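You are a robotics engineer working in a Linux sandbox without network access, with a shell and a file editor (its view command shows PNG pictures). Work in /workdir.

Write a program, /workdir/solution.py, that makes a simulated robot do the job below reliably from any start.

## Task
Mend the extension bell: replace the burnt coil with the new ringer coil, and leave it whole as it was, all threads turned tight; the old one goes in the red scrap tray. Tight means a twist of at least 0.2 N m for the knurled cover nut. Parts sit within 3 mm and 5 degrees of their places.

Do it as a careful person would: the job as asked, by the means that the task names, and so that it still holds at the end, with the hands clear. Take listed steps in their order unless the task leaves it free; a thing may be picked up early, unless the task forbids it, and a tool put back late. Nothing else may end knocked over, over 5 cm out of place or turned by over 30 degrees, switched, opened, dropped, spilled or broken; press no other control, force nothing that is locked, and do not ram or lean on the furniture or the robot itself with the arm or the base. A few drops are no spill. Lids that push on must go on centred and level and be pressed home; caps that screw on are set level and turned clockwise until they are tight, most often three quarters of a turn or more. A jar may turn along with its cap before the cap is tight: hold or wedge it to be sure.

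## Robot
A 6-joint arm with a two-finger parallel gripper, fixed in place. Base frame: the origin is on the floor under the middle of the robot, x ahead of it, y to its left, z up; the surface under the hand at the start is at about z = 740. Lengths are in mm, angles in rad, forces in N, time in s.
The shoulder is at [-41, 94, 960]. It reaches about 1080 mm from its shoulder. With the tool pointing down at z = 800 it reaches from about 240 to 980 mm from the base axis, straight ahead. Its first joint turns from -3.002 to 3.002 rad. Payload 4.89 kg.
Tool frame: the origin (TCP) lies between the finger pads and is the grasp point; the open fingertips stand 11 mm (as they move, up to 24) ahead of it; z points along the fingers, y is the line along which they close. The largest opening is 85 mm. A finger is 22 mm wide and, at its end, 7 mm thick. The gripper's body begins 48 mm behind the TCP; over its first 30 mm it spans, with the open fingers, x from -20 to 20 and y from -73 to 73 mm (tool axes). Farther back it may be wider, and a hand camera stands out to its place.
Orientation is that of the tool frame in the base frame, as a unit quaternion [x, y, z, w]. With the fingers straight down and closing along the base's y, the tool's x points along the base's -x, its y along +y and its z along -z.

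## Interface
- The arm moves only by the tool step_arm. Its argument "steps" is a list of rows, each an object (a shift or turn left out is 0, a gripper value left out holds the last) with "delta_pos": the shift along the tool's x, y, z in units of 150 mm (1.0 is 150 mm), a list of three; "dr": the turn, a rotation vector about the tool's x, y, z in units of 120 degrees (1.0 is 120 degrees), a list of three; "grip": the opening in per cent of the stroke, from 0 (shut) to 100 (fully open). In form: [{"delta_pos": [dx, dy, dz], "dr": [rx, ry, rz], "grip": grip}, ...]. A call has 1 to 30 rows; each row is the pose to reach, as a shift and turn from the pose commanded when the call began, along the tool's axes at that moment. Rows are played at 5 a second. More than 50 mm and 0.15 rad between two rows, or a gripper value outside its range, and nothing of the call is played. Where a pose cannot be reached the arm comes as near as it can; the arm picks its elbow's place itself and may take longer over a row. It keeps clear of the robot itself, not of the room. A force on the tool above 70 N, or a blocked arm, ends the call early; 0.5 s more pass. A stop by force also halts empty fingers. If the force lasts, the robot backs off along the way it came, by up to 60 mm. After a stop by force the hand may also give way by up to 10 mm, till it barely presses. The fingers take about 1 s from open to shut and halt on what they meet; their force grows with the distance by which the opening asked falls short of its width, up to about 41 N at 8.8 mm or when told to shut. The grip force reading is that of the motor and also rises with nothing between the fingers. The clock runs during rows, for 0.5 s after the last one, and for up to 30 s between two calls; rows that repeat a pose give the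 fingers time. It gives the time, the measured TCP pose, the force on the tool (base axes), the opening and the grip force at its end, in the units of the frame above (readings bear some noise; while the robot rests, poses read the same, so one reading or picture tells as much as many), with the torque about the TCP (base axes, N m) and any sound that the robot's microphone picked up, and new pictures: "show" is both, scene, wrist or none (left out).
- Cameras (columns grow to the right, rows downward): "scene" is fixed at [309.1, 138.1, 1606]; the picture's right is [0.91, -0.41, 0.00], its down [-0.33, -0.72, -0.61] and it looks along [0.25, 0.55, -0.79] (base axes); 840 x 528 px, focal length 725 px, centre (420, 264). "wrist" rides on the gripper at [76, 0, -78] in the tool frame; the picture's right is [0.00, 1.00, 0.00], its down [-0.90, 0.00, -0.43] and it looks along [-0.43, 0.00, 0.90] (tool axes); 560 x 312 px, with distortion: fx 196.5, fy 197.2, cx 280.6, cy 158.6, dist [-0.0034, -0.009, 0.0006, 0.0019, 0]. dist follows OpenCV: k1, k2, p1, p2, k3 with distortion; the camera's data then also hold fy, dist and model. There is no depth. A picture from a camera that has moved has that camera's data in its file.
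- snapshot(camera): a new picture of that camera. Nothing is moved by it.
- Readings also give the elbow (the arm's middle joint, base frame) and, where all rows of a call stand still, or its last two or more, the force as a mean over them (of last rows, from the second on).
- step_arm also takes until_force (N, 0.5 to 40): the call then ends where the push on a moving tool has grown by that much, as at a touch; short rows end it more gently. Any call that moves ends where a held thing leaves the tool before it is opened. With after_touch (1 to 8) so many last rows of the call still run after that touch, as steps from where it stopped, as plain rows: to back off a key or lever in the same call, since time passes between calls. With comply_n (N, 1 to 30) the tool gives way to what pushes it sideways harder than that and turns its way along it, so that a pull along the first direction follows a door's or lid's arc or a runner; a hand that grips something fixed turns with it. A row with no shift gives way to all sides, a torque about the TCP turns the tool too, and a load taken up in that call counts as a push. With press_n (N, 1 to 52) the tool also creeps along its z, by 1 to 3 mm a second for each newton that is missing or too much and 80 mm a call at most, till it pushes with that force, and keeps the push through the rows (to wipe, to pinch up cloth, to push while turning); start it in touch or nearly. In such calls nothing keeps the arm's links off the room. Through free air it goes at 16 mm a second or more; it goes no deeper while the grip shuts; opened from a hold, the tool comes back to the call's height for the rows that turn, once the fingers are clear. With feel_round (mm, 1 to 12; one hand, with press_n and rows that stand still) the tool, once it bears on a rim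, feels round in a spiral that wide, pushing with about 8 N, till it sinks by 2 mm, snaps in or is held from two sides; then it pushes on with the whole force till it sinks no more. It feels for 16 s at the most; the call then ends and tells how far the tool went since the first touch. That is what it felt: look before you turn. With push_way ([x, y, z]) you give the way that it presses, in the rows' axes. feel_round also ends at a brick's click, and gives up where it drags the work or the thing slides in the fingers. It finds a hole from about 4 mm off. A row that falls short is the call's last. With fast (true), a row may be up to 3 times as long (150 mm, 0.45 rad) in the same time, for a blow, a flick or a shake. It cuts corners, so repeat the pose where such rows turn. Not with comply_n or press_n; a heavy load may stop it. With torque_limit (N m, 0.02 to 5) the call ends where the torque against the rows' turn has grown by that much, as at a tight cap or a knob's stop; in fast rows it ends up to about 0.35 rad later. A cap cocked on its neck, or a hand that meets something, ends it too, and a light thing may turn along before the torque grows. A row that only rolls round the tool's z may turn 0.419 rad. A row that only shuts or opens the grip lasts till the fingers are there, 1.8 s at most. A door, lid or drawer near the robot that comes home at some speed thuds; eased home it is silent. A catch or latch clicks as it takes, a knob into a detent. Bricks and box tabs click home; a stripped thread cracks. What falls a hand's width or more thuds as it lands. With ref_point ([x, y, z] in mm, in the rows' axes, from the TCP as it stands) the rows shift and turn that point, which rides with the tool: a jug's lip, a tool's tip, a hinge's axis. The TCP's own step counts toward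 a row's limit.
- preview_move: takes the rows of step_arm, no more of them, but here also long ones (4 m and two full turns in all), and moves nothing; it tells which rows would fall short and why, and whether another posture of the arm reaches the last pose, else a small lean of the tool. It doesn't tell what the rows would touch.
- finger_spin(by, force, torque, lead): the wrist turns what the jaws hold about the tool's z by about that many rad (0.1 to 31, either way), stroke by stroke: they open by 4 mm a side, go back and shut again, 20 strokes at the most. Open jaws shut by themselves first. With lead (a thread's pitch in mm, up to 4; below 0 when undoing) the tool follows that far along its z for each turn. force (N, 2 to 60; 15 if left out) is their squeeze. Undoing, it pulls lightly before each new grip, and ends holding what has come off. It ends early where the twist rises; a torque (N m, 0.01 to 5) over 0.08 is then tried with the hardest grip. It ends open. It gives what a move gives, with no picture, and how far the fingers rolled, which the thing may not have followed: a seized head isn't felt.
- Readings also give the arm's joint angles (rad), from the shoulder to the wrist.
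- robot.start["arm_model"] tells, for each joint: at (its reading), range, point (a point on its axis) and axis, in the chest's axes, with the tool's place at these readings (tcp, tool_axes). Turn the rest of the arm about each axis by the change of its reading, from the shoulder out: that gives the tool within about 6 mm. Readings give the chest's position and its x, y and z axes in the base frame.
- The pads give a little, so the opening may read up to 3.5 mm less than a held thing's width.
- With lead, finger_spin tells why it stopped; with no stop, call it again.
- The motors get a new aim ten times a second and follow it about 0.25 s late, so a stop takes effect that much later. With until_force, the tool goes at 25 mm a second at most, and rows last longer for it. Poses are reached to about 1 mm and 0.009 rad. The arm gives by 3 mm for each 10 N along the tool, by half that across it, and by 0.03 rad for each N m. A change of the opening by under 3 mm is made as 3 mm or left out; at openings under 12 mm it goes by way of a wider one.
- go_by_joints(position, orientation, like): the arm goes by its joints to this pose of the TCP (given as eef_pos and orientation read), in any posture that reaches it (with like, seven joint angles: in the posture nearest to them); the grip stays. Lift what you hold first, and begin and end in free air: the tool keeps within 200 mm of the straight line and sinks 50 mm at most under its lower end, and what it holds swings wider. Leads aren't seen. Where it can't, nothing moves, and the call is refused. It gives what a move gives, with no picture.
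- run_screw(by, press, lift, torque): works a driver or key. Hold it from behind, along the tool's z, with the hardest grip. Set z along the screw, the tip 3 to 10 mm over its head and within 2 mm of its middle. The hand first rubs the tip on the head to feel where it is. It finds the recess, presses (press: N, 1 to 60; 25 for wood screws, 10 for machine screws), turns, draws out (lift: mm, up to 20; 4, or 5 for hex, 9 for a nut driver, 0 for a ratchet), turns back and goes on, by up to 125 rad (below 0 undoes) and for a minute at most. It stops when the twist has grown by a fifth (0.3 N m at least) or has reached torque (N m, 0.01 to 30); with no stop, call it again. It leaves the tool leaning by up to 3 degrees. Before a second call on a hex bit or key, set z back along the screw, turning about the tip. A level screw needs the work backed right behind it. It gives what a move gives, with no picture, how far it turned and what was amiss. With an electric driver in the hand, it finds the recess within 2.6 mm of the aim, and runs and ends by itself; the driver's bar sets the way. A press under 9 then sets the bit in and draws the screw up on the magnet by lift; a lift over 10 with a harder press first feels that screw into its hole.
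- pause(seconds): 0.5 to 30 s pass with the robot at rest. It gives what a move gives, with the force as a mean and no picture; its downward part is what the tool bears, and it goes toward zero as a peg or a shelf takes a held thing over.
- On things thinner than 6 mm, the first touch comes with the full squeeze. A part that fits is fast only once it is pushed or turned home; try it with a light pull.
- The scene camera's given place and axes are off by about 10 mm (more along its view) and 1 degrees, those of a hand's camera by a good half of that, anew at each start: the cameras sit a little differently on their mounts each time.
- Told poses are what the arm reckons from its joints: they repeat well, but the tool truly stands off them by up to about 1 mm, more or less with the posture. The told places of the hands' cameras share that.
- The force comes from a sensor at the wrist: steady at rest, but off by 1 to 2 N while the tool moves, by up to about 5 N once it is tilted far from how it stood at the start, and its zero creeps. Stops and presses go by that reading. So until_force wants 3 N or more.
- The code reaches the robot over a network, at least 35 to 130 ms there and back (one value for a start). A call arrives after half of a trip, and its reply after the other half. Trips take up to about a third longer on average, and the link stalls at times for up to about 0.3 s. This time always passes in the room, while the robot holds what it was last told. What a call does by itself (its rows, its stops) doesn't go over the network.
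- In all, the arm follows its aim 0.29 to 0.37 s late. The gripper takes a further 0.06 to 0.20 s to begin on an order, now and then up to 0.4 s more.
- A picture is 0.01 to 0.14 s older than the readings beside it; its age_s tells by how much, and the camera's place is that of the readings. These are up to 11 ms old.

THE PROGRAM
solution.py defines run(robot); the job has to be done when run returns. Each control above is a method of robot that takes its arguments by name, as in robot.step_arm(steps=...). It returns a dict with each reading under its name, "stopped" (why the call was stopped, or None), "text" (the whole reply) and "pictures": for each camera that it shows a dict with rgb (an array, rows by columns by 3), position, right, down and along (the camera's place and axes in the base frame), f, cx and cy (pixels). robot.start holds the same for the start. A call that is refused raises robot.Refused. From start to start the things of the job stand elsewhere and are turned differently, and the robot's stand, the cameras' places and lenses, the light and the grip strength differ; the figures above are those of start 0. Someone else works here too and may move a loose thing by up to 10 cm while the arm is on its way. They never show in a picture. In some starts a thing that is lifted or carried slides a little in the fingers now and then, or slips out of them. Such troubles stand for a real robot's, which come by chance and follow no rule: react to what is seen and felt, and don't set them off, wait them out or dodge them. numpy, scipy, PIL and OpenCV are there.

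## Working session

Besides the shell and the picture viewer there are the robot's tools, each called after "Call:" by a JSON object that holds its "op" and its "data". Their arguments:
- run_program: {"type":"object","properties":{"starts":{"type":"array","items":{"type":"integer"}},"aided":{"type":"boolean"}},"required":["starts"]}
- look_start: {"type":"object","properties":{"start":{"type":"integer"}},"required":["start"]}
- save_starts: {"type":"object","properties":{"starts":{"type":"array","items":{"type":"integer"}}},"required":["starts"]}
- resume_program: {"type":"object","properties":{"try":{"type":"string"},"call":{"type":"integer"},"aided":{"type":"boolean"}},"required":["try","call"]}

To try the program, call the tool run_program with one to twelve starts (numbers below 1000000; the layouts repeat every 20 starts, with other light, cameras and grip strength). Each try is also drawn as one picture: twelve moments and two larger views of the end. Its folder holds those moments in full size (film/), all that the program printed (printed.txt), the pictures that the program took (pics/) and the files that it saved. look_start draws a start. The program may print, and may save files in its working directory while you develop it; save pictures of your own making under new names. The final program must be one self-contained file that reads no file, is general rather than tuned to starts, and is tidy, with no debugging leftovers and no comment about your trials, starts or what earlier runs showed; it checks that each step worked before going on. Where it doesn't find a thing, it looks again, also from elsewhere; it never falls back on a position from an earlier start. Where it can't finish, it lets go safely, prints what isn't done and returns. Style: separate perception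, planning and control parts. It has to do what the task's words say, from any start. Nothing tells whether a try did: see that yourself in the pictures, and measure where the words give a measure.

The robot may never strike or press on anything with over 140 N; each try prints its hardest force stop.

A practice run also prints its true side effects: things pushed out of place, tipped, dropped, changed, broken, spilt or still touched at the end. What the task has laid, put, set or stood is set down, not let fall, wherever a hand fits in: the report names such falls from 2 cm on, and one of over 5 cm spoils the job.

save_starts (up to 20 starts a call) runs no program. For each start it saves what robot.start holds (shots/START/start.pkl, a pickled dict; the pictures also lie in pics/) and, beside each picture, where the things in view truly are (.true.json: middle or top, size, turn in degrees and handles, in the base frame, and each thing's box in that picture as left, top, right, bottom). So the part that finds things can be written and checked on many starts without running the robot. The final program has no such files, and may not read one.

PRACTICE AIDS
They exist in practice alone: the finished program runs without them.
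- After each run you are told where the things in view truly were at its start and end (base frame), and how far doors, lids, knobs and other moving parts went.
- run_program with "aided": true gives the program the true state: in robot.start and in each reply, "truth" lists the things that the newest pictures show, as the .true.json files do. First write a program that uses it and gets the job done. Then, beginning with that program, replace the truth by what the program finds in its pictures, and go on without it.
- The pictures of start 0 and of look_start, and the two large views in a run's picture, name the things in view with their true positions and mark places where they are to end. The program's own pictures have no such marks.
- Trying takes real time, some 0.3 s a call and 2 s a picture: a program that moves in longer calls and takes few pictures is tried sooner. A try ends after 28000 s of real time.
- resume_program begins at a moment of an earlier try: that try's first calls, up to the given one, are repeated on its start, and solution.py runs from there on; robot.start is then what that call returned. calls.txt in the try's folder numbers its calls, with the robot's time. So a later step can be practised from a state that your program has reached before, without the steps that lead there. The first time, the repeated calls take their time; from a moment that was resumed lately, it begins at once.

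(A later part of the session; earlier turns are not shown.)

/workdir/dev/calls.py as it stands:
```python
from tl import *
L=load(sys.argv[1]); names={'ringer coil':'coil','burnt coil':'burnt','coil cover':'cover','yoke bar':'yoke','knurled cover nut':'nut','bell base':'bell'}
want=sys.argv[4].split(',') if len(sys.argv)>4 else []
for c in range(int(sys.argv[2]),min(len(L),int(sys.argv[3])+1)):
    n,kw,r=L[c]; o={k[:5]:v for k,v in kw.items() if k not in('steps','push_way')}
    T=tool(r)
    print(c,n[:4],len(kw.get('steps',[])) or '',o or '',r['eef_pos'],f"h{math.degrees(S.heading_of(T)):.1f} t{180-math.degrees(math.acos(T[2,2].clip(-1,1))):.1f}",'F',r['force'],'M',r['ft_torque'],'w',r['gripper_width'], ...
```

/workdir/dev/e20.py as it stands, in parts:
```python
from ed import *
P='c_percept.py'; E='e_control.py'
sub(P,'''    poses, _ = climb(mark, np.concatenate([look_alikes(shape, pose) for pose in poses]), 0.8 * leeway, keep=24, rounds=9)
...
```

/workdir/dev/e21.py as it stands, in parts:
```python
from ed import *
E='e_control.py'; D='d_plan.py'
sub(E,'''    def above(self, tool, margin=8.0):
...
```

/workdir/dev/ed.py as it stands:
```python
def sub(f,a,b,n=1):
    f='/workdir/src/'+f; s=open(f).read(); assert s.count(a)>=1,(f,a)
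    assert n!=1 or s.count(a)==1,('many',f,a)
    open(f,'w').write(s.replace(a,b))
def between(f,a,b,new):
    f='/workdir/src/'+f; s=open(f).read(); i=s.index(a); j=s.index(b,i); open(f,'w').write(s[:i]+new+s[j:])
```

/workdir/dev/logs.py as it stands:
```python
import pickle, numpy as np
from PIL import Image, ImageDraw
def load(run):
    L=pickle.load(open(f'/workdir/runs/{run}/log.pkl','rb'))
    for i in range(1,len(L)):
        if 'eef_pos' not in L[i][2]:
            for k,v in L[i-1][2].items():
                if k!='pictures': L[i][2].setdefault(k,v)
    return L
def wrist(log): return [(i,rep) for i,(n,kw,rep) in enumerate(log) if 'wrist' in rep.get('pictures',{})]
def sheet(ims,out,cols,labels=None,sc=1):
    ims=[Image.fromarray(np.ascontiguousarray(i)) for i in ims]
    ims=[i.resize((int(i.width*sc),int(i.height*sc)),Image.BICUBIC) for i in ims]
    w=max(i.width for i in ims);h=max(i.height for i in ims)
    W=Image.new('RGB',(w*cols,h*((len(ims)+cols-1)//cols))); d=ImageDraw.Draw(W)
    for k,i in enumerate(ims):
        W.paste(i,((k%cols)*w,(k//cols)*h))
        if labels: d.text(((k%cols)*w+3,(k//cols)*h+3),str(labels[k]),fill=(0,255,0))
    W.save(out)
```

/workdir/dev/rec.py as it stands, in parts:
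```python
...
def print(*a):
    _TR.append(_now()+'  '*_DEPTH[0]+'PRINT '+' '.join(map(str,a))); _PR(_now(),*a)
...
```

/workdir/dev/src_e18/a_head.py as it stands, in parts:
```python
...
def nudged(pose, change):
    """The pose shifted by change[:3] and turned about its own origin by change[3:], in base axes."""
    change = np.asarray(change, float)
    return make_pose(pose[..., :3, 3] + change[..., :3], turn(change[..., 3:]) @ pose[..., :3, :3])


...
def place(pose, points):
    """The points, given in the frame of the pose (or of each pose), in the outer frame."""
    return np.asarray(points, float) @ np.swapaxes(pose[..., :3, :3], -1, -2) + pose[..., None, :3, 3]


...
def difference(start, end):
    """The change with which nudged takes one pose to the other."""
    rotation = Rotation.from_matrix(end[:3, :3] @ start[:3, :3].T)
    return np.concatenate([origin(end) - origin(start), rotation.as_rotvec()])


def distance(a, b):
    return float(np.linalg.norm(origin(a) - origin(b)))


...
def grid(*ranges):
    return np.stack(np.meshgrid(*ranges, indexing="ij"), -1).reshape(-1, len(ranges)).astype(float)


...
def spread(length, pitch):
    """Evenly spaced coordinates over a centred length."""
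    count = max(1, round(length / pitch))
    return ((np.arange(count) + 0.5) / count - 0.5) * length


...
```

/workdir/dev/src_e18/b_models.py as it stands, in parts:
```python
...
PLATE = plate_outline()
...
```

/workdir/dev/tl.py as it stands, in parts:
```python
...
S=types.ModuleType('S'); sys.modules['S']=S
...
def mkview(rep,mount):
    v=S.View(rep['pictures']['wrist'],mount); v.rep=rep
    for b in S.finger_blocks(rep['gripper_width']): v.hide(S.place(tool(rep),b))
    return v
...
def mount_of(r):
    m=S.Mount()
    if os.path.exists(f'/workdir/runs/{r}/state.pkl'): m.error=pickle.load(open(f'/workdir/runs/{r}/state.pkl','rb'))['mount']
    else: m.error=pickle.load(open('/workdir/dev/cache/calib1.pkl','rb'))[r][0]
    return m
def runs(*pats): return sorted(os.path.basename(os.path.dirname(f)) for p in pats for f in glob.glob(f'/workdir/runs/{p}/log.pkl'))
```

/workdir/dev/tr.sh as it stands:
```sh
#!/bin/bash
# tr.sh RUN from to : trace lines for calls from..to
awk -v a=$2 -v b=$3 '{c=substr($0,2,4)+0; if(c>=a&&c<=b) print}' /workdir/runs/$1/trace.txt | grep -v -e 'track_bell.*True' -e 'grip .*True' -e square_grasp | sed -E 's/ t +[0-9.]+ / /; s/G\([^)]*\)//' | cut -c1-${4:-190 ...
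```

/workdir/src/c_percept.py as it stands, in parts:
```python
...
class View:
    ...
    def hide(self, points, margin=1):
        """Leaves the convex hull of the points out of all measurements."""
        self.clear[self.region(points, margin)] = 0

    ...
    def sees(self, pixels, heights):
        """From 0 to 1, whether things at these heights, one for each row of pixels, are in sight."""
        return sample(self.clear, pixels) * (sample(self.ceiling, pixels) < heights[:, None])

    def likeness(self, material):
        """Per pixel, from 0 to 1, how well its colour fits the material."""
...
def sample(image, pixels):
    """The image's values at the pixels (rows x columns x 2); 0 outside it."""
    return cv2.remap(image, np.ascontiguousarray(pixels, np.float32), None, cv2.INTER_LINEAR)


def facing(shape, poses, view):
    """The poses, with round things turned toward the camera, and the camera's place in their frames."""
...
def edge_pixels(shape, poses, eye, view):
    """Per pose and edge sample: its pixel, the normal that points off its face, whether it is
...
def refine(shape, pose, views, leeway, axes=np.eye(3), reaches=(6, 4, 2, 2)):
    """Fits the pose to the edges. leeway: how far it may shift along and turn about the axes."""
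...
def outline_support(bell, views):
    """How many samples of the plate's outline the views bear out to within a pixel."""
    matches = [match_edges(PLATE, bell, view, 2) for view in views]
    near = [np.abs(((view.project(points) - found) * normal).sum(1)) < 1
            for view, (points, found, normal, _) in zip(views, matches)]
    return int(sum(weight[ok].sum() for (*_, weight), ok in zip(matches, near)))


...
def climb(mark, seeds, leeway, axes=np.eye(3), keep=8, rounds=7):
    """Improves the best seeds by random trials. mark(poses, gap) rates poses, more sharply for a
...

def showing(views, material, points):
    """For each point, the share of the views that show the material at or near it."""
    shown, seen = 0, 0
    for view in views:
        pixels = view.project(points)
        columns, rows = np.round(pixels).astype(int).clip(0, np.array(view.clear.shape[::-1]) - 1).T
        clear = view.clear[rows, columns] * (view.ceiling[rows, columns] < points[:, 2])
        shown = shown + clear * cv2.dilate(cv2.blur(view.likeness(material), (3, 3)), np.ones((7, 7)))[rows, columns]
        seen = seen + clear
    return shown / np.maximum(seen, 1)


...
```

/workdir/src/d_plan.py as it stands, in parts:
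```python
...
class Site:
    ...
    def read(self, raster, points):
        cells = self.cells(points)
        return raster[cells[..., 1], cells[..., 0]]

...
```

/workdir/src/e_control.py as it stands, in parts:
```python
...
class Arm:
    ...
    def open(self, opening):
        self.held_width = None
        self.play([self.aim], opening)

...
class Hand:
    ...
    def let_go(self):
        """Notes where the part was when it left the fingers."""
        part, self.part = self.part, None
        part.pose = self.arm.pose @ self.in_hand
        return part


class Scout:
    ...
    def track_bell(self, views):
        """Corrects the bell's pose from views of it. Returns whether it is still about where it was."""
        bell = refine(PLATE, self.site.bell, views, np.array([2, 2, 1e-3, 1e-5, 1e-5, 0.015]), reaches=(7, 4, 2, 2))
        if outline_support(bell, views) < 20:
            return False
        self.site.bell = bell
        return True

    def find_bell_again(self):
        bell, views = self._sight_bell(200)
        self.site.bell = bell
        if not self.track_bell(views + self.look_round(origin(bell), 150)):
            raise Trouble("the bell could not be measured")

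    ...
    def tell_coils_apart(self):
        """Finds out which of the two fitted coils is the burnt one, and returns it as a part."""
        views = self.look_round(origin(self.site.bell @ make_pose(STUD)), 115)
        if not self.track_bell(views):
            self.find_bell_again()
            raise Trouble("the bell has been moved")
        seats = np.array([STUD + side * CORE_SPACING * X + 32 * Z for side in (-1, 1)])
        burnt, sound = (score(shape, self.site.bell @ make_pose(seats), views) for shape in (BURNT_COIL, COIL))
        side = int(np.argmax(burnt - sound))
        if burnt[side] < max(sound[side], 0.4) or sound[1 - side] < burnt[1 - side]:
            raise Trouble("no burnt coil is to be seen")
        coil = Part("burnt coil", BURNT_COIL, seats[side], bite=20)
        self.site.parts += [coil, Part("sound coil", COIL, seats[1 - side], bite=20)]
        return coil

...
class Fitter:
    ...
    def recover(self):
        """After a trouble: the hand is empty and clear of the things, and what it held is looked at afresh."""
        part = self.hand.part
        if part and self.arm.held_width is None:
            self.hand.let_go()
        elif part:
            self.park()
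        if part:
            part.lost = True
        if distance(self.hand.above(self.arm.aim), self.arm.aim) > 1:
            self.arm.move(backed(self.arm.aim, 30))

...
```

```bash
cd /workdir/dev; export OMP_NUM_THREADS=1 OPENBLAS_NUM_THREADS=1; ./tr.sh 028_start309 112 400 135 | grep -v -e ' locate ' -e ' settled ' -e right_way -e ' hunt ' -e ' take ' -e take_off -e recover -e _take_or -e ' seek ' | tr -s ' ' | head -120
```

```text
c 112 confirm yoke bar -> <548.0 623.9 792.5 h-112.6 t0.0>
c 114 feel <548.0 623.9 814.1 h-112.6 t180.0> 5 -> False
c 117 _lift !! Slipped it slipped out of the fingers
c 117 feel <547.9 624.1 850.0 h-112.7 t179.9> 12 !! Slipped it slipped out of the fingers
c 118 PRINT Trouble: it slipped out of the fingers.
c 125 _look_closely yoke bar <534.0 627.0 791.3 h68.0 t111.6> (v121,v123,v125) -> (<537.2 624.1 789.8 h-113.2 t74.4>,0.64)
c 131 _look_closely yoke bar <536.8 623.1 783.5 h70.4 t81.5> (v121,v123,v125) -> (<538.2 624.0 788.6 h-111.9 t73.6>,0.64)
c 137 _look_closely yoke bar <532.4 626.6 774.9 h68.0 t80.8> (v121,v123,v125) -> (<537.7 623.4 789.9 h-112.9 t71.2>,0.62)
c 143 regrasp yoke bar -> (,<444.1 407.3 777.8 h-113.2 t180.0>,[-0. -0. -1.])
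c 143 _grasp yoke bar !! Trouble the fingers missed the yoke bar
c 144 confirm yoke bar -> <531.7 632.1 789.8 h-112.8 t74.4>
c 146 feel <519.4 622.8 818.9 h-112.8 t163.5> 5 -> False
c 148 grip 9.00 -> False
c 151 PRINT Trouble: the fingers missed the yoke bar.
c 157 _look_closely yoke bar <539.7 625.3 788.8 h69.1 t80.6> (v153,v155,v157) -> (<538.5 623.4 790.4 h-112.9 t74.3>,0.63)
c 163 _look_closely yoke bar <533.9 625.7 779.2 h67.8 t77.3> (v153,v155,v157) -> (<538.7 622.7 790.1 h-113.7 t71.6>,0.62)
c 169 _look_closely yoke bar <533.7 627.0 797.2 h-107.9 t76.5> (v153,v155,v157) -> (<538.6 623.3 789.8 h-113.3 t76.7>,0.61)
c 175 regrasp yoke bar -> (,<464.1 398.9 768.6 h-112.9 t131.9>,[-0. 0.74 -0.67])
c 175 _grasp yoke bar !! Trouble the fingers missed the yoke bar
c 176 confirm yoke bar -> <531.3 629.5 790.4 h-110.8 t74.3>
c 178 feel <519.1 619.6 819.3 h-110.8 t163.6> 5 -> False
c 180 grip 9.00 -> False
c 183 PRINT Trouble: the fingers missed the yoke bar.
c 189 _look_closely yoke bar <539.1 625.2 788.2 h66.8 t77.5> (v185,v187,v189) -> (<538.9 623.1 790.0 h-113.9 t75.3>,0.64)
c 195 _look_closely yoke bar <535.2 627.2 799.5 h-106.5 t65.4> (v185,v187,v189) -> (<538.9 623.4 790.6 h-113.0 t74.1>,0.64)
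c 201 _look_closely yoke bar <531.7 629.3 791.2 h-112.9 t75.9> (v185,v187,v189) -> (<538.8 623.1 789.7 h-114.0 t75.8>,0.59)
c 207 _drag yoke bar
c 207 dragging yoke bar -> (<534.9 626.4 827.9 h-127.0 t180.0>,[-24.96 24.54 0. ])
c 208 feel <534.9 626.4 814.5 h-127.0 t180.0> -> True
c 210 feel <509.8 650.9 836.5 h-127.0 t179.9> 8 -> False
c 218 _look_closely yoke bar <538.8 625.2 787.7 h-112.3 t79.9> (v214,v216,v218) -> (<538.4 623.7 790.7 h-113.7 t74.0>,0.65)
c 224 _look_closely yoke bar <534.0 626.9 778.9 h68.9 t82.2> (v214,v216,v218) -> (<538.9 623.2 789.7 h-113.8 t74.9>,0.59)
c 230 _look_closely yoke bar <533.3 623.5 770.3 h60.9 t83.9> (v214,v216,v218) -> (<538.6 623.5 791.0 h-113.7 t70.9>,0.62)
c 236 regrasp yoke bar -> (,<463.8 398.8 768.6 h-113.7 t131.9>,[-0. 0.74 -0.67])
c 236 _grasp yoke bar !! Trouble the fingers missed the yoke bar
c 238 confirm yoke bar -> <531.0 628.7 790.7 h-111.8 t74.0>
c 240 feel <518.6 619.2 819.7 h-111.8 t163.2> 5 -> False
c 242 grip 9.00 -> False
c 245 PRINT Trouble: the fingers missed the yoke bar.
c 251 _look_closely yoke bar <539.0 624.5 789.8 h68.1 t77.4> (v247,v249,v251) -> (<540.3 624.2 788.7 h-110.7 t72.7>,0.62)
c 257 _look_closely yoke bar <534.1 626.0 800.5 h-108.0 t67.1> (v247,v249,v251) -> (<540.1 624.0 789.0 h-110.4 t74.5>,0.63)
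c 263 _look_closely yoke bar <533.3 626.5 781.9 h63.3 t76.6> (v247,v249,v251) -> (<533.5 627.6 799.4 h-109.1 t56.9>,0.61)
c 269 regrasp yoke bar -> (,<450.7 422.1 764.3 h158.3 t180.0>,[-0. 0. -1.])
c 269 _grasp yoke bar !! Trouble a move fell short (no stop)
c 270 confirm yoke bar -> <538.5 621.2 789.0 h-108.4 t74.5>
c 272 feel <534.2 621.3 803.7 h160.4 t163.8> 5 -> False
c 274 grip 80.00 !! Trouble a move fell short (no stop)
c 277 PRINT Trouble: a move fell short (no stop).
c 283 _look_closely yoke bar <539.7 626.3 789.2 h71.4 t81.4> (v279,v281,v283) -> (<539.0 623.6 790.1 h-112.5 t72.3>,0.60)
c 289 _look_closely yoke bar <533.2 627.6 775.0 h68.6 t82.9> (v279,v281,v283) -> (<539.6 623.9 790.7 h-112.6 t72.5>,0.55)
c 295 _look_closely yoke bar <536.5 628.5 801.3 h86.4 t102.7> (v279,v281,v283) -> (<539.2 624.4 790.4 h-113.2 t72.9>,0.61)
c 302 _drag yoke bar
c 302 dragging yoke bar -> (<536.1 628.4 826.9 h-142.0 t180.0>,[-32.45 13.1 0. ])
c 303 feel <536.1 628.4 814.3 h-142.0 t180.0> -> True
c 305 feel <503.7 641.5 836.3 h-142.0 t180.0> 8 -> True
c 313 _look_closely yoke bar <540.1 626.3 789.5 h-109.4 t77.6> (v309,v311,v313) -> (<540.2 624.4 789.5 h-109.9 t73.5>,0.60)
c 319 _look_closely yoke bar <533.1 626.4 775.8 h68.2 t82.4> (v309,v311,v313) -> (<539.0 624.5 791.0 h-111.2 t71.3>,0.59)
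c 325 _look_closely yoke bar <540.5 628.4 780.6 h72.8 t86.6> (v309,v311,v313) -> (<540.0 624.9 790.6 h-112.2 t73.1>,0.60)
c 331 regrasp yoke bar -> (,<450.6 422.1 764.3 h160.5 t180.0>,[-0. 0. -1.])
c 331 _grasp yoke bar 
c 332 confirm yoke bar -> <539.1 626.6 789.5 h-112.5 t73.5>
c 334 feel <535.2 628.5 804.2 h157.8 t163.5> 5 -> False
c 337 _lift 
c 337 feel <535.3 628.4 849.1 h157.9 t163.5> 12 -> False
c 338 _set_down <450.6 422.1 764.3 h160.5 t180.0>
c 339 feel <450.6 422.1 756.3 h160.5 t180.0> -> True
c 340 _release -> yoke bar
c 348 _look_closely yoke bar <447.6 422.5 744.7 h71.3 t5.8> (v344,v346,v348) -> (<447.0 422.9 744.5 h-109.3 t0.0>,0.92)
c 354 _grasp yoke bar 
c 355 confirm yoke bar -> <447.0 423.3 744.5 h-109.2 t0.0>
c 357 feel <447.0 423.3 766.1 h-109.2 t180.0> 5 -> False
c 360 _lift 
c 360 feel <446.9 423.3 775.7 h-109.2 t179.9> 12 -> False
c 361 park !! Slipped it slipped out of the fingers
c 361 _set_down <450.6 422.1 766.2 h-109.3 t180.0> 0.00 !! Slipped it slipped out of the fingers
c 362 PRINT Trouble: it slipped out of the fingers.
c 369 _look_closely yoke bar <449.3 421.9 744.7 h74.0 t174.8> (v365,v367,v369) -> (<448.8 422.1 744.5 h-106.1 t0.0>,0.93)
c 375 _grasp yoke bar 
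c 376 confirm yoke bar -> <448.9 422.5 744.5 h-106.0 t0.0>
c 378 feel <448.9 422.5 766.1 h-106.0 t180.0> 5 -> False
c 381 _lift 
c 381 feel <449.1 422.6 776.1 h-105.9 t180.0> 12 -> False
c 382 park 
c 382 _set_down <450.7 422.3 766.6 h-105.9 t180.0> 0.00
c 383 feel <450.7 422.3 758.6 h-105.9 t180.0> -> True
c 384 _release -> yoke bar
c 386 tell_coils_apart !! Trouble no burnt coil is to be seen
c 392 PRINT Trouble: no burnt coil is to be seen.
c 392 tell_coils_apart !! Trouble no burnt coil is to be seen
c 398 PRINT Trouble: no burnt coil is to be seen.
c 398 tell_coils_apart !! Trouble no burnt coil is to be seen
```

View /workdir/runs/028_start309/film.png

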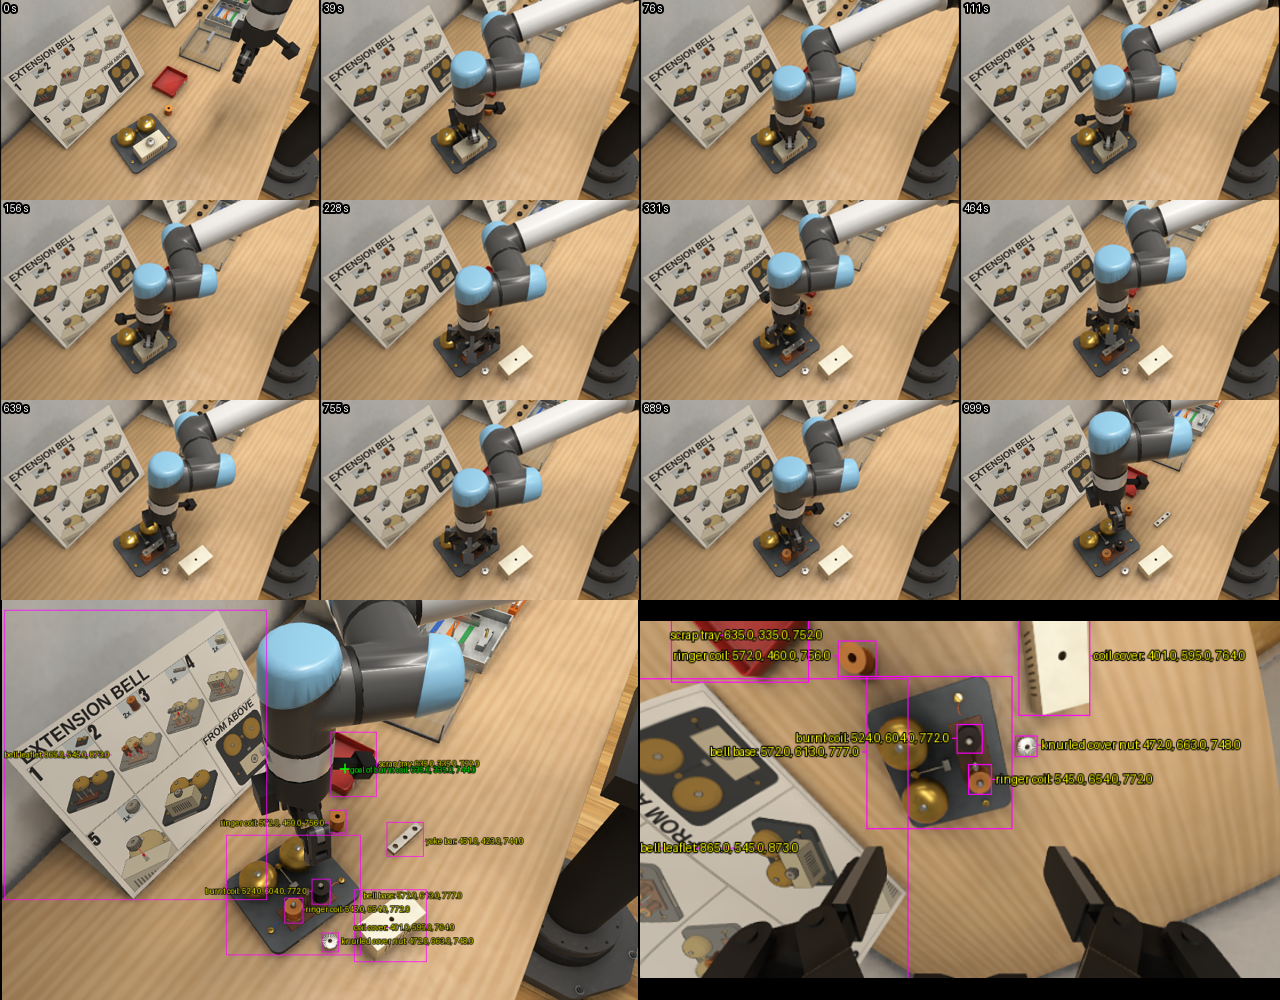

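```bash
cd /workdir/dev; export OMP_NUM_THREADS=1 OPENBLAS_NUM_THREADS=1; cat show.py tl.py; python show.py 028_start309 127,129,131,145,148,309,311,313;  python calls.py 028_start309 303 307;  python calls.py 028_start309 209 212
```

```text
"""show.py RUN call[,call..] [crop scale cols]: draws the located poses (from the trace) on those views"""
from tl import *
import re
r=sys.argv[1]; L=load(r); st=pickle.load(open(f'/workdir/runs/{r}/state.pkl','rb')); m=S.Mount(); m.error=st['mount']
crop=int(sys.argv[3]) if len(sys.argv)>3 else 420; sc=int(sys.argv[4]) if len(sys.argv)>4 else 3; cols=int(sys.argv[5]) if len(sys.argv)>5 else 4
FOUND=st.get('found',[]); SH={'steel25':S.NUT,'steel80':S.YOKE,'beige102':S.COVER,'copper28':S.COIL,'black28':S.BURNT_COIL}
ims=[];lab=[]
for c in map(int,sys.argv[2].split(',')):
    v=mkview(L[c][2],m); its=[(SH[n],p,col) for (n,p,mk,vs),col in zip([f for f in FOUND if c in f[3]],[(0,255,0),(255,0,255),(0,255,255),(255,255,0)]*9)]
    ims.append(draw(v,its,sc,crop) if its and crop else draw(v,its,sc if not crop else 1)); lab.append(f'{c} '+' '.join(f'{f[2]:.2f}' for f in FOUND if c in f[3]))
    print(c,L[c][2]['eef_pos'],[(t['name'],t['centre'],t['yaw'],t['tilt']) for t in L[c][2].get('truth',[]) if 'centre' in t and t['name'] in('ringer coil','burnt coil','coil cover','yoke bar','knurled cover nut')])
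sheet(ims,'/workdir/pics/v.png',cols,lab)
"""offline test helpers"""
import sys,glob,os,pickle,math,time,types
import numpy as np, cv2
from logs import *
np.set_printoptions(suppress=True,linewidth=220,precision=2)
S=types.ModuleType('S'); sys.modules['S']=S
exec(compile(''.join(open(f).read() for f in sorted(glob.glob('/workdir/src/[a-z]_*.py'))),'S','exec'),S.__dict__)
from scipy.spatial.transform import Rotation as Rot
def tool(rep): return S.make_pose(rep['eef_pos'],Rot.from_quat(rep['orientation']).as_matrix())
def mkview(rep,mount):
    v=S.View(rep['pictures']['wrist'],mount); v.rep=rep
    for b in S.finger_blocks(rep['gripper_width']): v.hide(S.place(tool(rep),b))
    return v
def tr(rep,name): return [t for t in rep['truth'] if t['name']==name]
def tB(rep):
    t=tr(rep,'bell base')[0]; return S.flat_pose([t['centre'][0],t['centre'][1],740],math.radians(t['yaw']))
def draw(v,items,sc=2,crop=None,mask=True):
    im=cv2.resize(v.rgb,None,fx=sc,fy=sc,interpolation=cv2.INTER_CUBIC).clip(0,255)*1.15
    if mask: im[cv2.resize(v.clear,None,fx=sc,fy=sc)<0.5]+=(0,0,50)
    im=im.clip(0,255).astype(np.uint8); c=None
    for shape,pose,col in items:
        P,eye=S.facing(shape,pose[None],v); px,n,ok,out=(a[0] for a in S.edge_pixels(shape,P,eye,v))
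        for p,nn in zip(px[ok],n[ok]):
            q=(p+0.5)*sc-0.5; t=np.array([nn[1],-nn[0]])*2
            cv2.line(im,tuple(int(x*16) for x in q-t),tuple(int(x*16) for x in q+t),col,1,cv2.LINE_AA,4)
        c=v.project(pose[None,:3,3])[0]*sc
    if crop:
        im=cv2.getRectSubPix(im,(crop,crop),(float(round(c[0])),float(round(c[1]))))
    return im
SHAPES={'ringer coil':S.COIL,'burnt coil':S.BURNT_COIL,'coil cover':S.COVER,'yoke bar':S.YOKE,'knurled cover nut':S.NUT}
def mount_of(r):
    m=S.Mount()
    if os.path.exists(f'/workdir/runs/{r}/state.pkl'): m.error=pickle.load(open(f'/workdir/runs/{r}/state.pkl','rb'))['mount']
    else: m.error=pickle.load(open('/workdir/dev/cache/calib1.pkl','rb'))[r][0]
    return m
def runs(*pats): return sorted(os.path.basename(os.path.dirname(f)) for p in pats for f in glob.glob(f'/workdir/runs/{p}/log.pkl'))
127 [519.8, 652.9, 871.5] []
129 [515.9, 602.5, 871.7] []
131 [562.7, 620.1, 871.4] []
145 [515.9, 623.5, 861.9] []
148 [519.6, 622.6, 819.1] []
309 [538.9, 624.5, 895.2] []
311 [539.4, 624.7, 895.1] []
313 [539.4, 624.6, 895.1] []
303 step 15  [536.3, 628.6, 841.5] h-142.1 t0.1 F [-0.6, 0.8, 0.8] M [-0.14, -0.07, 0.0] w 0.0   
304 step 10 {'until': 4.0} [536.5, 628.9, 837.5] h-142.1 t0.2 F [-0.5, 0.3, 1.3] M [-0.09, -0.02, 0.01] w 0.0 row 4: the force on the tool changed by  
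305 step 2  [536.5, 628.9, 837.5] h-142.1 t0.1 F [-0.8, 0.2, 3.2] M [-0.08, -0.05, 0.01] w 0.0   
306 step 12 {'until': 8} [535.0, 628.7, 837.5] h-142.1 t0.2 F [-2.4, 0.9, 4.6] M [-0.11, 0.04, -0.01] w 0.0 row 3: the force on the tool changed by  
307 step 3  [535.4, 628.9, 875.9] h-142.1 t0.2 F [-0.6, 0.1, 0.2] M [-0.06, -0.05, -0.02] w 0.0   
209 step 10 {'until': 4.0} [534.3, 626.3, 837.7] h-126.8 t0.3 F [-1.0, 0.4, 1.8] M [-0.03, -0.16, 0.02] w 0.0 row 4: the force on the tool changed by  
210 step 2  [534.3, 626.3, 837.7] h-126.8 t0.3 F [-1.3, -0.2, 3.5] M [0.01, -0.16, 0.02] w 0.0   
211 step 12 {'until': 8} [510.2, 651.2, 836.6] h-126.8 t0.3 F [-0.5, 0.3, 0.7] M [-0.04, -0.07, -0.01] w 0.0   
212 step 3  [510.1, 650.9, 876.2] h-126.8 t0.3 F [-1.0, 0.8, 0.9] M [-0.13, -0.13, -0.01] w 0.0   
```

View /workdir/pics/v.png

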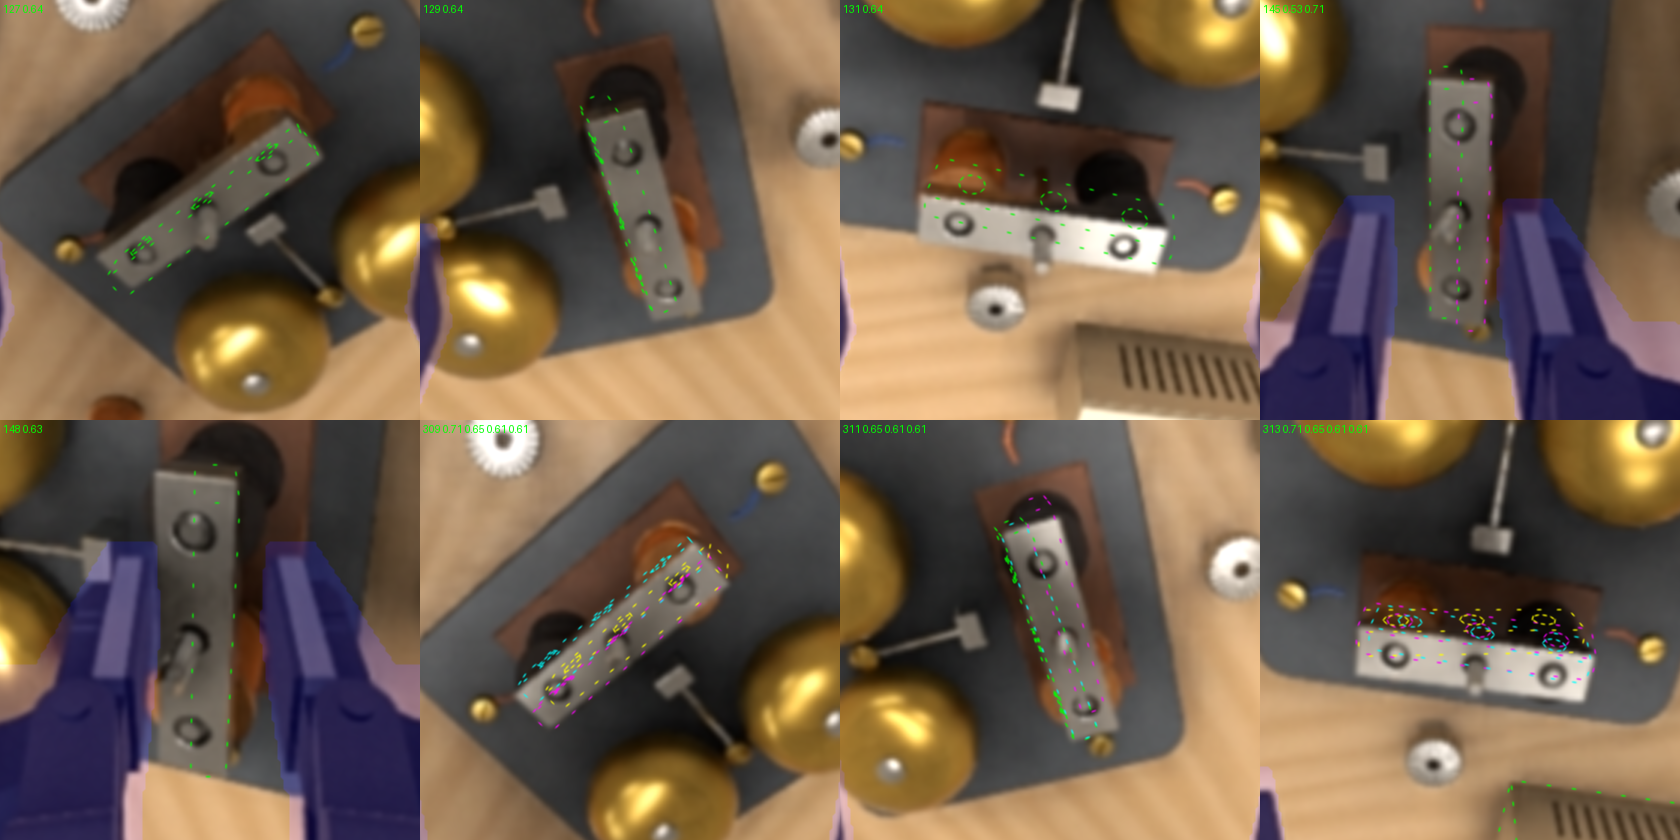

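```bash
cd /workdir/dev; export OMP_NUM_THREADS=1 OPENBLAS_NUM_THREADS=1; python calls.py 028_start309 117 121; grep -E '^c 1(1[89]|2[0-5]) ' ../runs/028_start309/trace.txt | cut -c1-150; echo;  python calls.py 028_start301 133 138; grep -E '^c 1(3[3-9]|4[0-9]) ' ../runs/028_start301/trace.txt | grep -v locate| cut -c1-150 | tr -s ' '; python - <<'E'
from tl import *
print(load('028_start309')[118][2]['text'][:700]); print(load('028_start301')[134][2]['text'][:700])
E
```

```text
117 step 1  [547.8, 624.4, 814.5] h-112.8 t0.2 F [-0.8, 0.5, 1.0] M [-0.1, -0.07, 0.01] w 18.0   
118 step 12 {'until': 12} [547.9, 624.5, 826.9] h-112.8 t0.1 F [-0.7, 0.3, 0.2] M [-0.06, 0.01, -0.04] w 5.7 row 6: the held thing left the tool; th  
119 step 3  [548.1, 623.0, 853.5] h-113.0 t0.3 F [3.2, -0.8, -21.0] M [-0.09, -0.04, -0.02] w 5.7   
120 step 15  [547.4, 624.5, 895.2] h-13.3 t0.2 F [0.1, 0.6, 0.4] M [-0.09, 0.04, -0.02] w 84.9   
121 snap  {'camer': 'wrist'} [547.4, 624.5, 895.2] h-13.3 t0.2 F [0.1, 0.6, 0.4] M [-0.09, 0.04, -0.02] w 84.9   
c 118 t 203.8 PRINT Trouble: it slipped out of the fingers.
c 118 t 203.8 recover 
c 119 t 205.2 take_off  yoke bar !! Trouble the fingers missed the yoke bar
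c 119 t 205.2   take  yoke bar !! Trouble the fingers missed the yoke bar
c 119 t 205.2     hunt  yoke bar
c 125 t 217.8       track_bell  (v121,v123,v125) -> True
c 125 t 217.8       locate beige102 <401.2 594.3 764.5 h-112.5 t0.0> (v121,v125) -> (<401.1 593.3 764.5 h-112.6 t0.0>,0.71)
c 125 t 217.8       seek steel80 (v121,v123,v125) -> (<534.0 627.0 791.3 h68.0 t111.6>,0.71) [7.9s]
c 125 t 217.8       _look_closely  yoke bar <534.0 627.0 791.3 h68.0 t111.6> (v121,v123,v125) -> (<537.2 624.1 789.8 h-113.2 t74.4>,0.64)

133 step 1  [418.2, 509.3, 791.4] h-132.8 t0.3 F [-0.4, -0.3, 0.3] M [0.03, -0.06, 0.0] w 28.1   
134 step 28 {'until': 12} [418.0, 509.2, 813.9] h-132.8 t0.3 F [-0.2, -1.6, -0.6] M [0.18, 0.07, -0.04] w 8.0 row 9: the held thing left the tool; th  
135 step 3  [418.4, 509.0, 844.1] h-132.8 t0.3 F [-0.3, -0.5, 0.5] M [0.08, -0.06, -0.02] w 0.0 row 3: the held thing left the tool; th  
136 step 18  [417.9, 509.7, 895.1] h-10.4 t0.1 F [0.2, -0.3, -0.7] M [0.02, 0.0, -0.03] w 85.2   
137 snap  {'camer': 'wrist'} [417.9, 509.7, 895.1] h-10.4 t0.1 F [0.2, -0.3, -0.7] M [0.02, 0.0, -0.03] w 85.2   
138 step 17  [417.9, 509.6, 895.0] h-125.2 t0.0 F [-0.3, -0.2, 0.1] M [0.03, -0.05, -0.01] w 85.2   
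c 133 t 242.4 _lift !! Slipped it slipped out of the fingers
c 133 t 242.4 feel <418.2 509.3 872.4 h-132.7 t179.9> 12 !! Slipped it slipped out of the fingers
c 134 t 245.0 PRINT Trouble: it slipped out of the fingers.
c 134 t 245.0 recover !! Trouble a move fell short (stopped in row 3: the held thing left the tool; the commanded pose is now the measured one)
c 135 t 246.7 PRINT Trouble: a move fell short (stopped in row 3: the held thing left the tool; the commanded pose is now the measured one).
c 135 t 246.7 recover 
c 135 t 246.7 scrap burnt coil
c 135 t 246.7 hunt burnt coil
c 141 t 260.0 track_bell (v137,v139,v141) -> True
c 141 t 260.0 seek black28 (v137,v139,v141) -> (<408.1 515.6 772.1 h-127.9 t0.4>,0.73)
c 141 t 260.0 _look_closely burnt coil <408.1 515.6 772.1 h-127.9 t0.4> (v137,v139,v141) -> (<408.0 515.5 772.0 h-173.9 t0.3>,0.80)
c 147 t 271.9 seek black28 (v143,v145,v147) -> (<408.0 515.5 772.0 h6.1 t0.3>,0.80)
c 147 t 271.9 settled black28 <408.0 515.5 772.0 h6.1 t0.3> (v143,v145,v147) 797.00 -> <408.0 515.5 772.0 h6.1 t0.3>
c 147 t 271.9 right_way_up black28 <408.0 515.5 772.0 h6.1 t0.3> (v143,v145,v147) -> <408.0 515.5 772.0 h6.1 t0.3>
c 147 t 271.9 take burnt coil
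c 147 t 271.9 _take_or_improve burnt coil False -> True
c 147 t 271.9 square_grasp burnt coil -> G(w28 o44 c0.25 <0.0 -0.0 19.3 h-7.5 t180.0> up[-0. -0. -1.])
c 147 t 271.9 _grasp burnt coil G(w28 o44 c0.25 <0.0 -0.0 19.3 h-7.5 t180.0> up[-0. -0. -1.])
c 148 t 277.3 confirm burnt coil -> <408.2 515.7 772.0 h-127.3 t0.0>
c 149 t 277.3 track_bell (v149) -> True
t: 203.8
eef_pos: [547.9, 624.5, 826.9]
orientation: [-0.553, 0.833, 0.001, 0.0]
force: [-0.7, 0.3, 0.2]
ft_torque: [-0.06, 0.01, -0.04]
gripper_width: 5.7
grasp_force: 37.2
joint angles: [0.737, 0.871, 0.0, 1.133, 2.005, 1.569, -0.433]
elbow: [295.7, 224.0, 1234.0]
joints allow a turn about the tool's z of: [3.491, -2.618]
chest position: [-0.1, -0.1, 959.9]
chest axes: [[1.0, 0.0, 0.0], [0.0, 1.0, 0.0], [0.0, 0.0, 1.0]]
stopped in row 6: the held thing left the tool; the commanded pose is now the measured one
t: 245.0
eef_pos: [418.0, 509.2, 813.9]
orientation: [-0.4, 0.916, 0.001, -0.002]
force: [-0.2, -1.6, -0.6]
ft_torque: [0.18, 0.07, -0.04]
gripper_width: 8.0
grasp_force: 41.0
joint angles: [0.74, 0.546, 0.0, 1.773, 2.318, 1.567, -0.084]
elbow: [218.9, 154.1, 1323.1]
joints allow a turn about the tool's z of: [3.142, -2.967]
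chest position: [0.0, 0.0, 960.0]
chest axes: [[1.0, 0.0, 0.0], [0.0, 1.0, 0.0], [0.0, 0.0, 1.0]]
stopped in row 9: the held thing left the tool; the commanded pose is now the measured one
```

```bash
cd /workdir/dev; cat > e22.py <<'EOF'
from ed import *
E='e_control.py'; P='c_percept.py'
sub(E,'''        if part and self.arm.held_width is None:
            self.hand.let_go()
''','''        if part and self.arm.held_width is None:
            self.hand.let_go()
            self.arm.open(min(self.arm.opening + 10, self.hand.release_opening))  # they may have shut on a pin
''')
between(E,'''        bell = refine(PLATE, self.site.bell, views, np.array([2, 2''','''    def find_bell_again''','''        bell, support = follow_plate(self.site.bell, views)
        if support >= 20:
            self.site.bell = bell
        return support >= 20

''')
sub(E,'''        if burnt[side] < max(sound[side], 0.4) or sound[1 - side] < burnt[1 - side]:
''','''        if burnt[side] < max(sound[side], 0.4) or sound[1 - side] < burnt[1 - side]:
            self.find_bell_again()
''')
sub(P,'''def showing(views, material, points):''','''def outline_score(poses, views, gap):
    """For each pose of the bell, how many samples of its outline have plate inside and table outside."""
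    total = 0
    for view in views:
        pixels, across, in_sight, outline = edge_pixels(PLATE, *facing(PLATE, poses, view), view)
        inside = sample(view.likeness("plate"), pixels - 1.5 * gap * across)
        outside = sample(view.likeness("wood"), pixels + 1.5 * gap * across)
        total = total + (inside * outside * in_sight * outline).sum(1)
    return total


def follow_plate(bell, views):
    """The bell's pose, which may have been pushed a little from the given one, and its outline's support."""
    seeds = nudged(bell, grid(spread(66, 6), spread(66, 6), (0,), (0,), (0,), spread(0.3, 0.06)))
    pushed, _ = climb(lambda poses, gap: outline_score(poses, views, gap), seeds, np.array([2, 2, 0, 0, 0, 0.02]))
    leeway = np.array([2, 2, 1e-3, 1e-5, 1e-5, 0.015])
    near, far = (refine(PLATE, start, views, leeway, reaches=(7, 4, 2, 2)) for start in (bell, pushed[0]))
    near_support, far_support = outline_support(near, views), outline_support(far, views)
    return (far, far_support) if far_support > 1.1 * near_support + 5 else (near, near_support)


def showing(views, material, points):''')
EOF
python e22.py; grep -n -A8 'def track_bell' ../src/e_control.py; cat > t35.py <<'E'
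from tl import *
import re
rnd=np.random.default_rng(1); n=bad=jump=0; T=0
for r in runs(*sys.argv[1:]):
    L=load(r); st=pickle.load(open(f'/workdir/runs/{r}/state.pkl','rb')); m=mount_of(r); B=st['bell']
    for l in open(f'/workdir/runs/{r}/trace.txt'):
        g=re.search(r'track_bell +\(([v\d,]+)\)',l)
        if not g: continue
        cs=[int(x[1:]) for x in g[1].split(',')]; vs=[mkview(L[c][2],m) for c in cs]; t=time.process_time()
        p0,s0=S.follow_plate(B,vs); T+=time.process_time()-t; n+=1
        if S.distance(p0,B)>1.5: jump+=1; print('JUMP',r,cs,S.difference(B,p0),s0)
        a=rnd.uniform(0,6.3); d=rnd.uniform(6,28); B2=S.nudged(B,(d*math.cos(a),d*math.sin(a),0,0,0,rnd.uniform(-.1,.1)))
        p,s=S.follow_plate(B2,vs)
        if S.distance(p,p0)>1.5: bad+=1; print('miss',r,cs,len(vs),S.difference(p0,p)[[0,1,5]],s,s0)
print(n,jump,bad,T/n)
E
export OMP_NUM_THREADS=1 OPENBLAS_NUM_THREADS=1; python t35.py '025*' > /tmp/a.txt & python t35.py '027*' >/tmp/b.txt; wait; tail -12 /tmp/a.txt /tmp/b.txt
```

```text
224:    def track_bell(self, views):
225-        """Corrects the bell's pose from views of it. Returns whether it is still about where it was."""
226-        bell, support = follow_plate(self.site.bell, views)
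227-        if support >= 20:
228-            self.site.bell = bell
229-        return support >= 20
230-
231-    def find_bell_again(self):
232-        bell, views = self._sight_bell(200)tail: option used in invalid context -- 1
```

```bash
cd /workdir/dev; export OMP_NUM_THREADS=1 OPENBLAS_NUM_THREADS=1; ./tr.sh 028_start304 119 200 135 | grep -v -e ' locate ' -e ' settled ' -e right_way -e ' hunt ' -e ' take ' -e take_off -e recover -e _take_or -e ' seek ' | tr -s ' ' | head -40; ./tr.sh 028_start304 268 285 135 | grep -v -e ' locate ' -e ' seek '| tr -s ' '; python calls.py 028_start304 276 279
```

```text
c 119 park !! Slipped it slipped out of the fingers
c 119 _set_down <539.6 529.8 766.9 h-75.0 t180.0> 0.00 !! Slipped it slipped out of the fingers
c 120 PRINT Trouble: it slipped out of the fingers.
c 126 _look_closely yoke bar <604.0 497.3 744.3 h109.6 t4.0> (v122,v124,v126) -> (<604.3 497.3 744.5 h-70.3 t0.0>,0.92)
c 132 _grasp yoke bar !! Trouble the fingers met something on their way to the yoke bar
c 134 confirm yoke bar -> <604.3 497.9 744.5 h-70.5 t0.0>
c 136 feel <604.3 497.9 766.1 h-70.5 t180.0> 5 -> True
c 139 PRINT Trouble: the fingers met something on their way to the yoke bar.
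c 146 _look_closely yoke bar <604.2 497.3 744.4 h109.6 t3.9> (v142,v144,v146) -> (<604.3 497.4 744.5 h-70.3 t0.0>,0.88)
c 152 _grasp yoke bar !! Trouble the fingers met something on their way to the yoke bar
c 155 confirm yoke bar -> <604.0 497.2 744.5 h-70.6 t0.0>
c 157 feel <604.0 497.2 766.1 h109.4 t180.0> 5 -> True
c 160 PRINT Trouble: the fingers met something on their way to the yoke bar.
c 167 _look_closely yoke bar <604.0 497.4 743.8 h-70.4 t3.6> (v163,v165,v167) -> (<604.2 497.5 744.5 h-70.3 t0.0>,0.83)
c 173 _drag yoke bar
c 173 dragging yoke bar -> (<604.2 497.5 772.9 h-150.0 t180.0>,[-30.41 39.69 0. ])
c 174 feel <604.2 497.5 768.4 h-150.0 t180.0> -> True
c 176 feel <573.8 537.2 770.9 h-150.0 t180.0> 8 -> False
c 184 _look_closely yoke bar <573.9 536.3 744.2 h109.9 t4.5> (v180,v182,v184) -> (<574.0 536.1 744.5 h-70.3 t0.0>,0.90)
c 190 _grasp yoke bar 
c 191 confirm yoke bar -> <574.0 536.4 744.5 h-70.3 t0.0>
c 193 feel <574.0 536.4 766.1 h-70.3 t180.0> 5 -> False
c 196 _lift 
c 196 feel <573.9 536.2 775.8 h-70.3 t179.9> 12 -> False
c 197 park 
c 197 _set_down <539.4 539.4 766.3 h-70.3 t180.0> 0.00
c 198 feel <539.4 539.4 758.3 h-70.3 t180.0> -> True
c 199 _release -> yoke bar
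c 268 _lift 
c 268 feel <570.2 360.3 813.1 h-75.1 t179.9> 12 -> False
c 269 _insert coil cover !! Trouble a move fell short (no stop)
c 269 fitting_turn coil cover <-0.4 0.0 24.5 h0.1 t179.8> -> 0.00
c 270 check_load -> v271
c 271 track_bell (v271) -> False
c 271 find_bell_again !! Trouble a move fell short (no stop)
c 273 seek_pattern bell (v273) [714. 485.06 740. ] 300 -> (<930.1 366.9 740.0 h-117.6 t0.0>,0.39)
c 275 seek_pattern bell (v274) (500,0) 1000 -> (<686.8 501.6 740.0 h-74.7 t0.0>,0.84)
c 275 seek_pattern bell (v275) (500,0) 1000 -> (<927.1 363.9 740.0 h-122.0 t0.0>,0.40)
c 277 seek_pattern bell (v277) [686.83 501.62 740. ] 300 -> (<725.8 459.6 740.0 h-74.3 t0.0>,0.58)
c 278 PRINT Trouble: a move fell short (no stop).
c 278 recover 
c 278 park 
c 278 _set_down <598.8 320.7 789.2 h-156.5 t180.0> 0.00
c 280 feel <598.8 320.7 781.2 h-156.5 t180.0> -> True
c 281 _release -> coil cover
c 283 fit coil cover
c 283 hunt coil cover
276 step 3  [686.5, 502.4, 939.6] h-141.1 t0.2 F [0.0, 0.4, -1.3] M [-0.05, 0.0, 0.0] w 49.9   
277 snap  {'camer': 'wrist'} [686.5, 502.4, 939.6] h-141.1 t0.2 F [0.0, 0.4, -1.3] M [-0.05, 0.0, 0.0] w 49.9   
278 step 13  [864.1, 346.8, 1005.2] h-156.5 t0.3 F [-0.1, 1.6, -0.8] M [-0.23, -0.02, 0.0] w 49.9   
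279 step 16  [598.3, 321.7, 838.5] h-156.5 t0.3 F [0.9, 0.6, -1.7] M [-0.07, 0.13, 0.0] w 49.9   
```

```bash
cd /workdir/dev; export OMP_NUM_THREADS=1 OPENBLAS_NUM_THREADS=1; tail -n 14 /tmp/a.txt; tail -n 14 /tmp/b.txt; python calls.py 028_start304 136 138; python calls.py 028_start304 158 158; cat > t36.py <<'E'
from tl import *
import re
SH={'steel25':S.NUT,'steel80':S.YOKE,'beige102':S.COVER,'copper28':S.COIL,'black28':S.BURNT_COIL}
out={}
for r in runs(*sys.argv[1:]):
    L=load(r); st=pickle.load(open(f'/workdir/runs/{r}/state.pkl','rb')); m=mount_of(r); B=st['bell']; T=open(f'/workdir/runs/{r}/trace.txt').read()
    if r[-3:] in('309','301'): continue
    held={int(x) for x in re.findall(r'check_load +-> v(\d+)',T)}
    for g in re.findall(r'track_bell +\(([v\d,]+)\)',T):
        cs=[int(x[1:]) for x in g.split(',')]; vs=[mkview(L[c][2],m) for c in cs]; k=f'free{len(cs)}'
        if cs[0] in held:
            n,p,_,_=[f for f in st['found'] if f[3]==cs][0]; vs[0].hide(S.place(p,SH[n].corners),4); k=n
        p,s=S.follow_plate(B,vs)
        e=sum((lambda a:(a[2]&a[3]).sum())(S.edge_pixels(S.PLATE,*S.facing(S.PLATE,p[None],v),v)) for v in vs)
        out.setdefault(k,[]).append((s,int(e),round(S.distance(p,B),1)))
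for k,v in out.items():
    v=np.array(v); print(k,len(v),'support',np.percentile(v[:,0],[0,10,50]),'in sight',np.percentile(v[:,1],[0,10,50]),'ratio',np.percentile(v[:,0]/v[:,1],[0,10,50]),'dist',v[:,2].max())
print(out['beige102'])
E
python t36.py '028*'
```

```text
135 0 0 0.1523868155037036
miss 027_start210 [165] 1 [ 3.35 11.24 -0.  ] 29 28
162 0 1 0.1511057495864197
136 step 2  [604.3, 497.3, 799.9] h-70.3 t0.0 F [-0.5, 0.4, 0.4] M [-0.05, -0.06, 0.0] w 24.8   
137 step 12 {'until': 5} [603.9, 498.3, 770.1] h-70.9 t0.2 F [-0.3, 0.8, 0.6] M [-0.13, 0.0, 0.0] w 24.8 row 12: the force on the tool changed b  
138 step 1  [603.9, 498.3, 770.1] h-70.9 t0.0 F [0.0, 1.0, 0.6] M [-0.15, 0.01, 0.01] w 24.8   
158 step 12 {'until': 5} [604.2, 498.0, 770.3] h109.4 t0.1 F [-0.3, 1.3, 0.7] M [-0.18, -0.02, 0.0] w 25.3 row 12: the force on the tool changed b  
free1 71 support [17. 32. 51.] in sight [55. 71. 94.] ratio [0.25 0.36 0.57] dist 0.7
free3 28 support [113.  118.4 177. ] in sight [251. 254. 306.] ratio [0.36 0.47 0.59] dist 0.5
copper28 10 support [20.  25.4 52.5] in sight [48.  66.  94.5] ratio [0.29 0.5  0.55] dist 0.4
steel80 10 support [27. 45. 51.] in sight [82. 82. 87.] ratio [0.33 0.51 0.58] dist 0.5
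beige102 11 support [15. 18. 38.] in sight [63. 64. 64.] ratio [0.23 0.28 0.57] dist 0.4
steel25 10 support [22.  32.8 44. ] in sight [78.  78.9 84.5] ratio [0.26 0.39 0.53] dist 0.6
free4 1 support [120. 120. 120.] in sight [385. 385. 385.] ratio [0.31 0.31 0.31] dist 0.0
[(32, 64, 0.3), (35, 66, 0.2), (42, 64, 0.1), (33, 64, 0.2), (18, 65, 0.2), (15, 65, 0.2), (38, 66, 0.3), (41, 63, 0.4), (38, 67, 0.2), (41, 64, 0.3), (38, 64, 0.2)]
```

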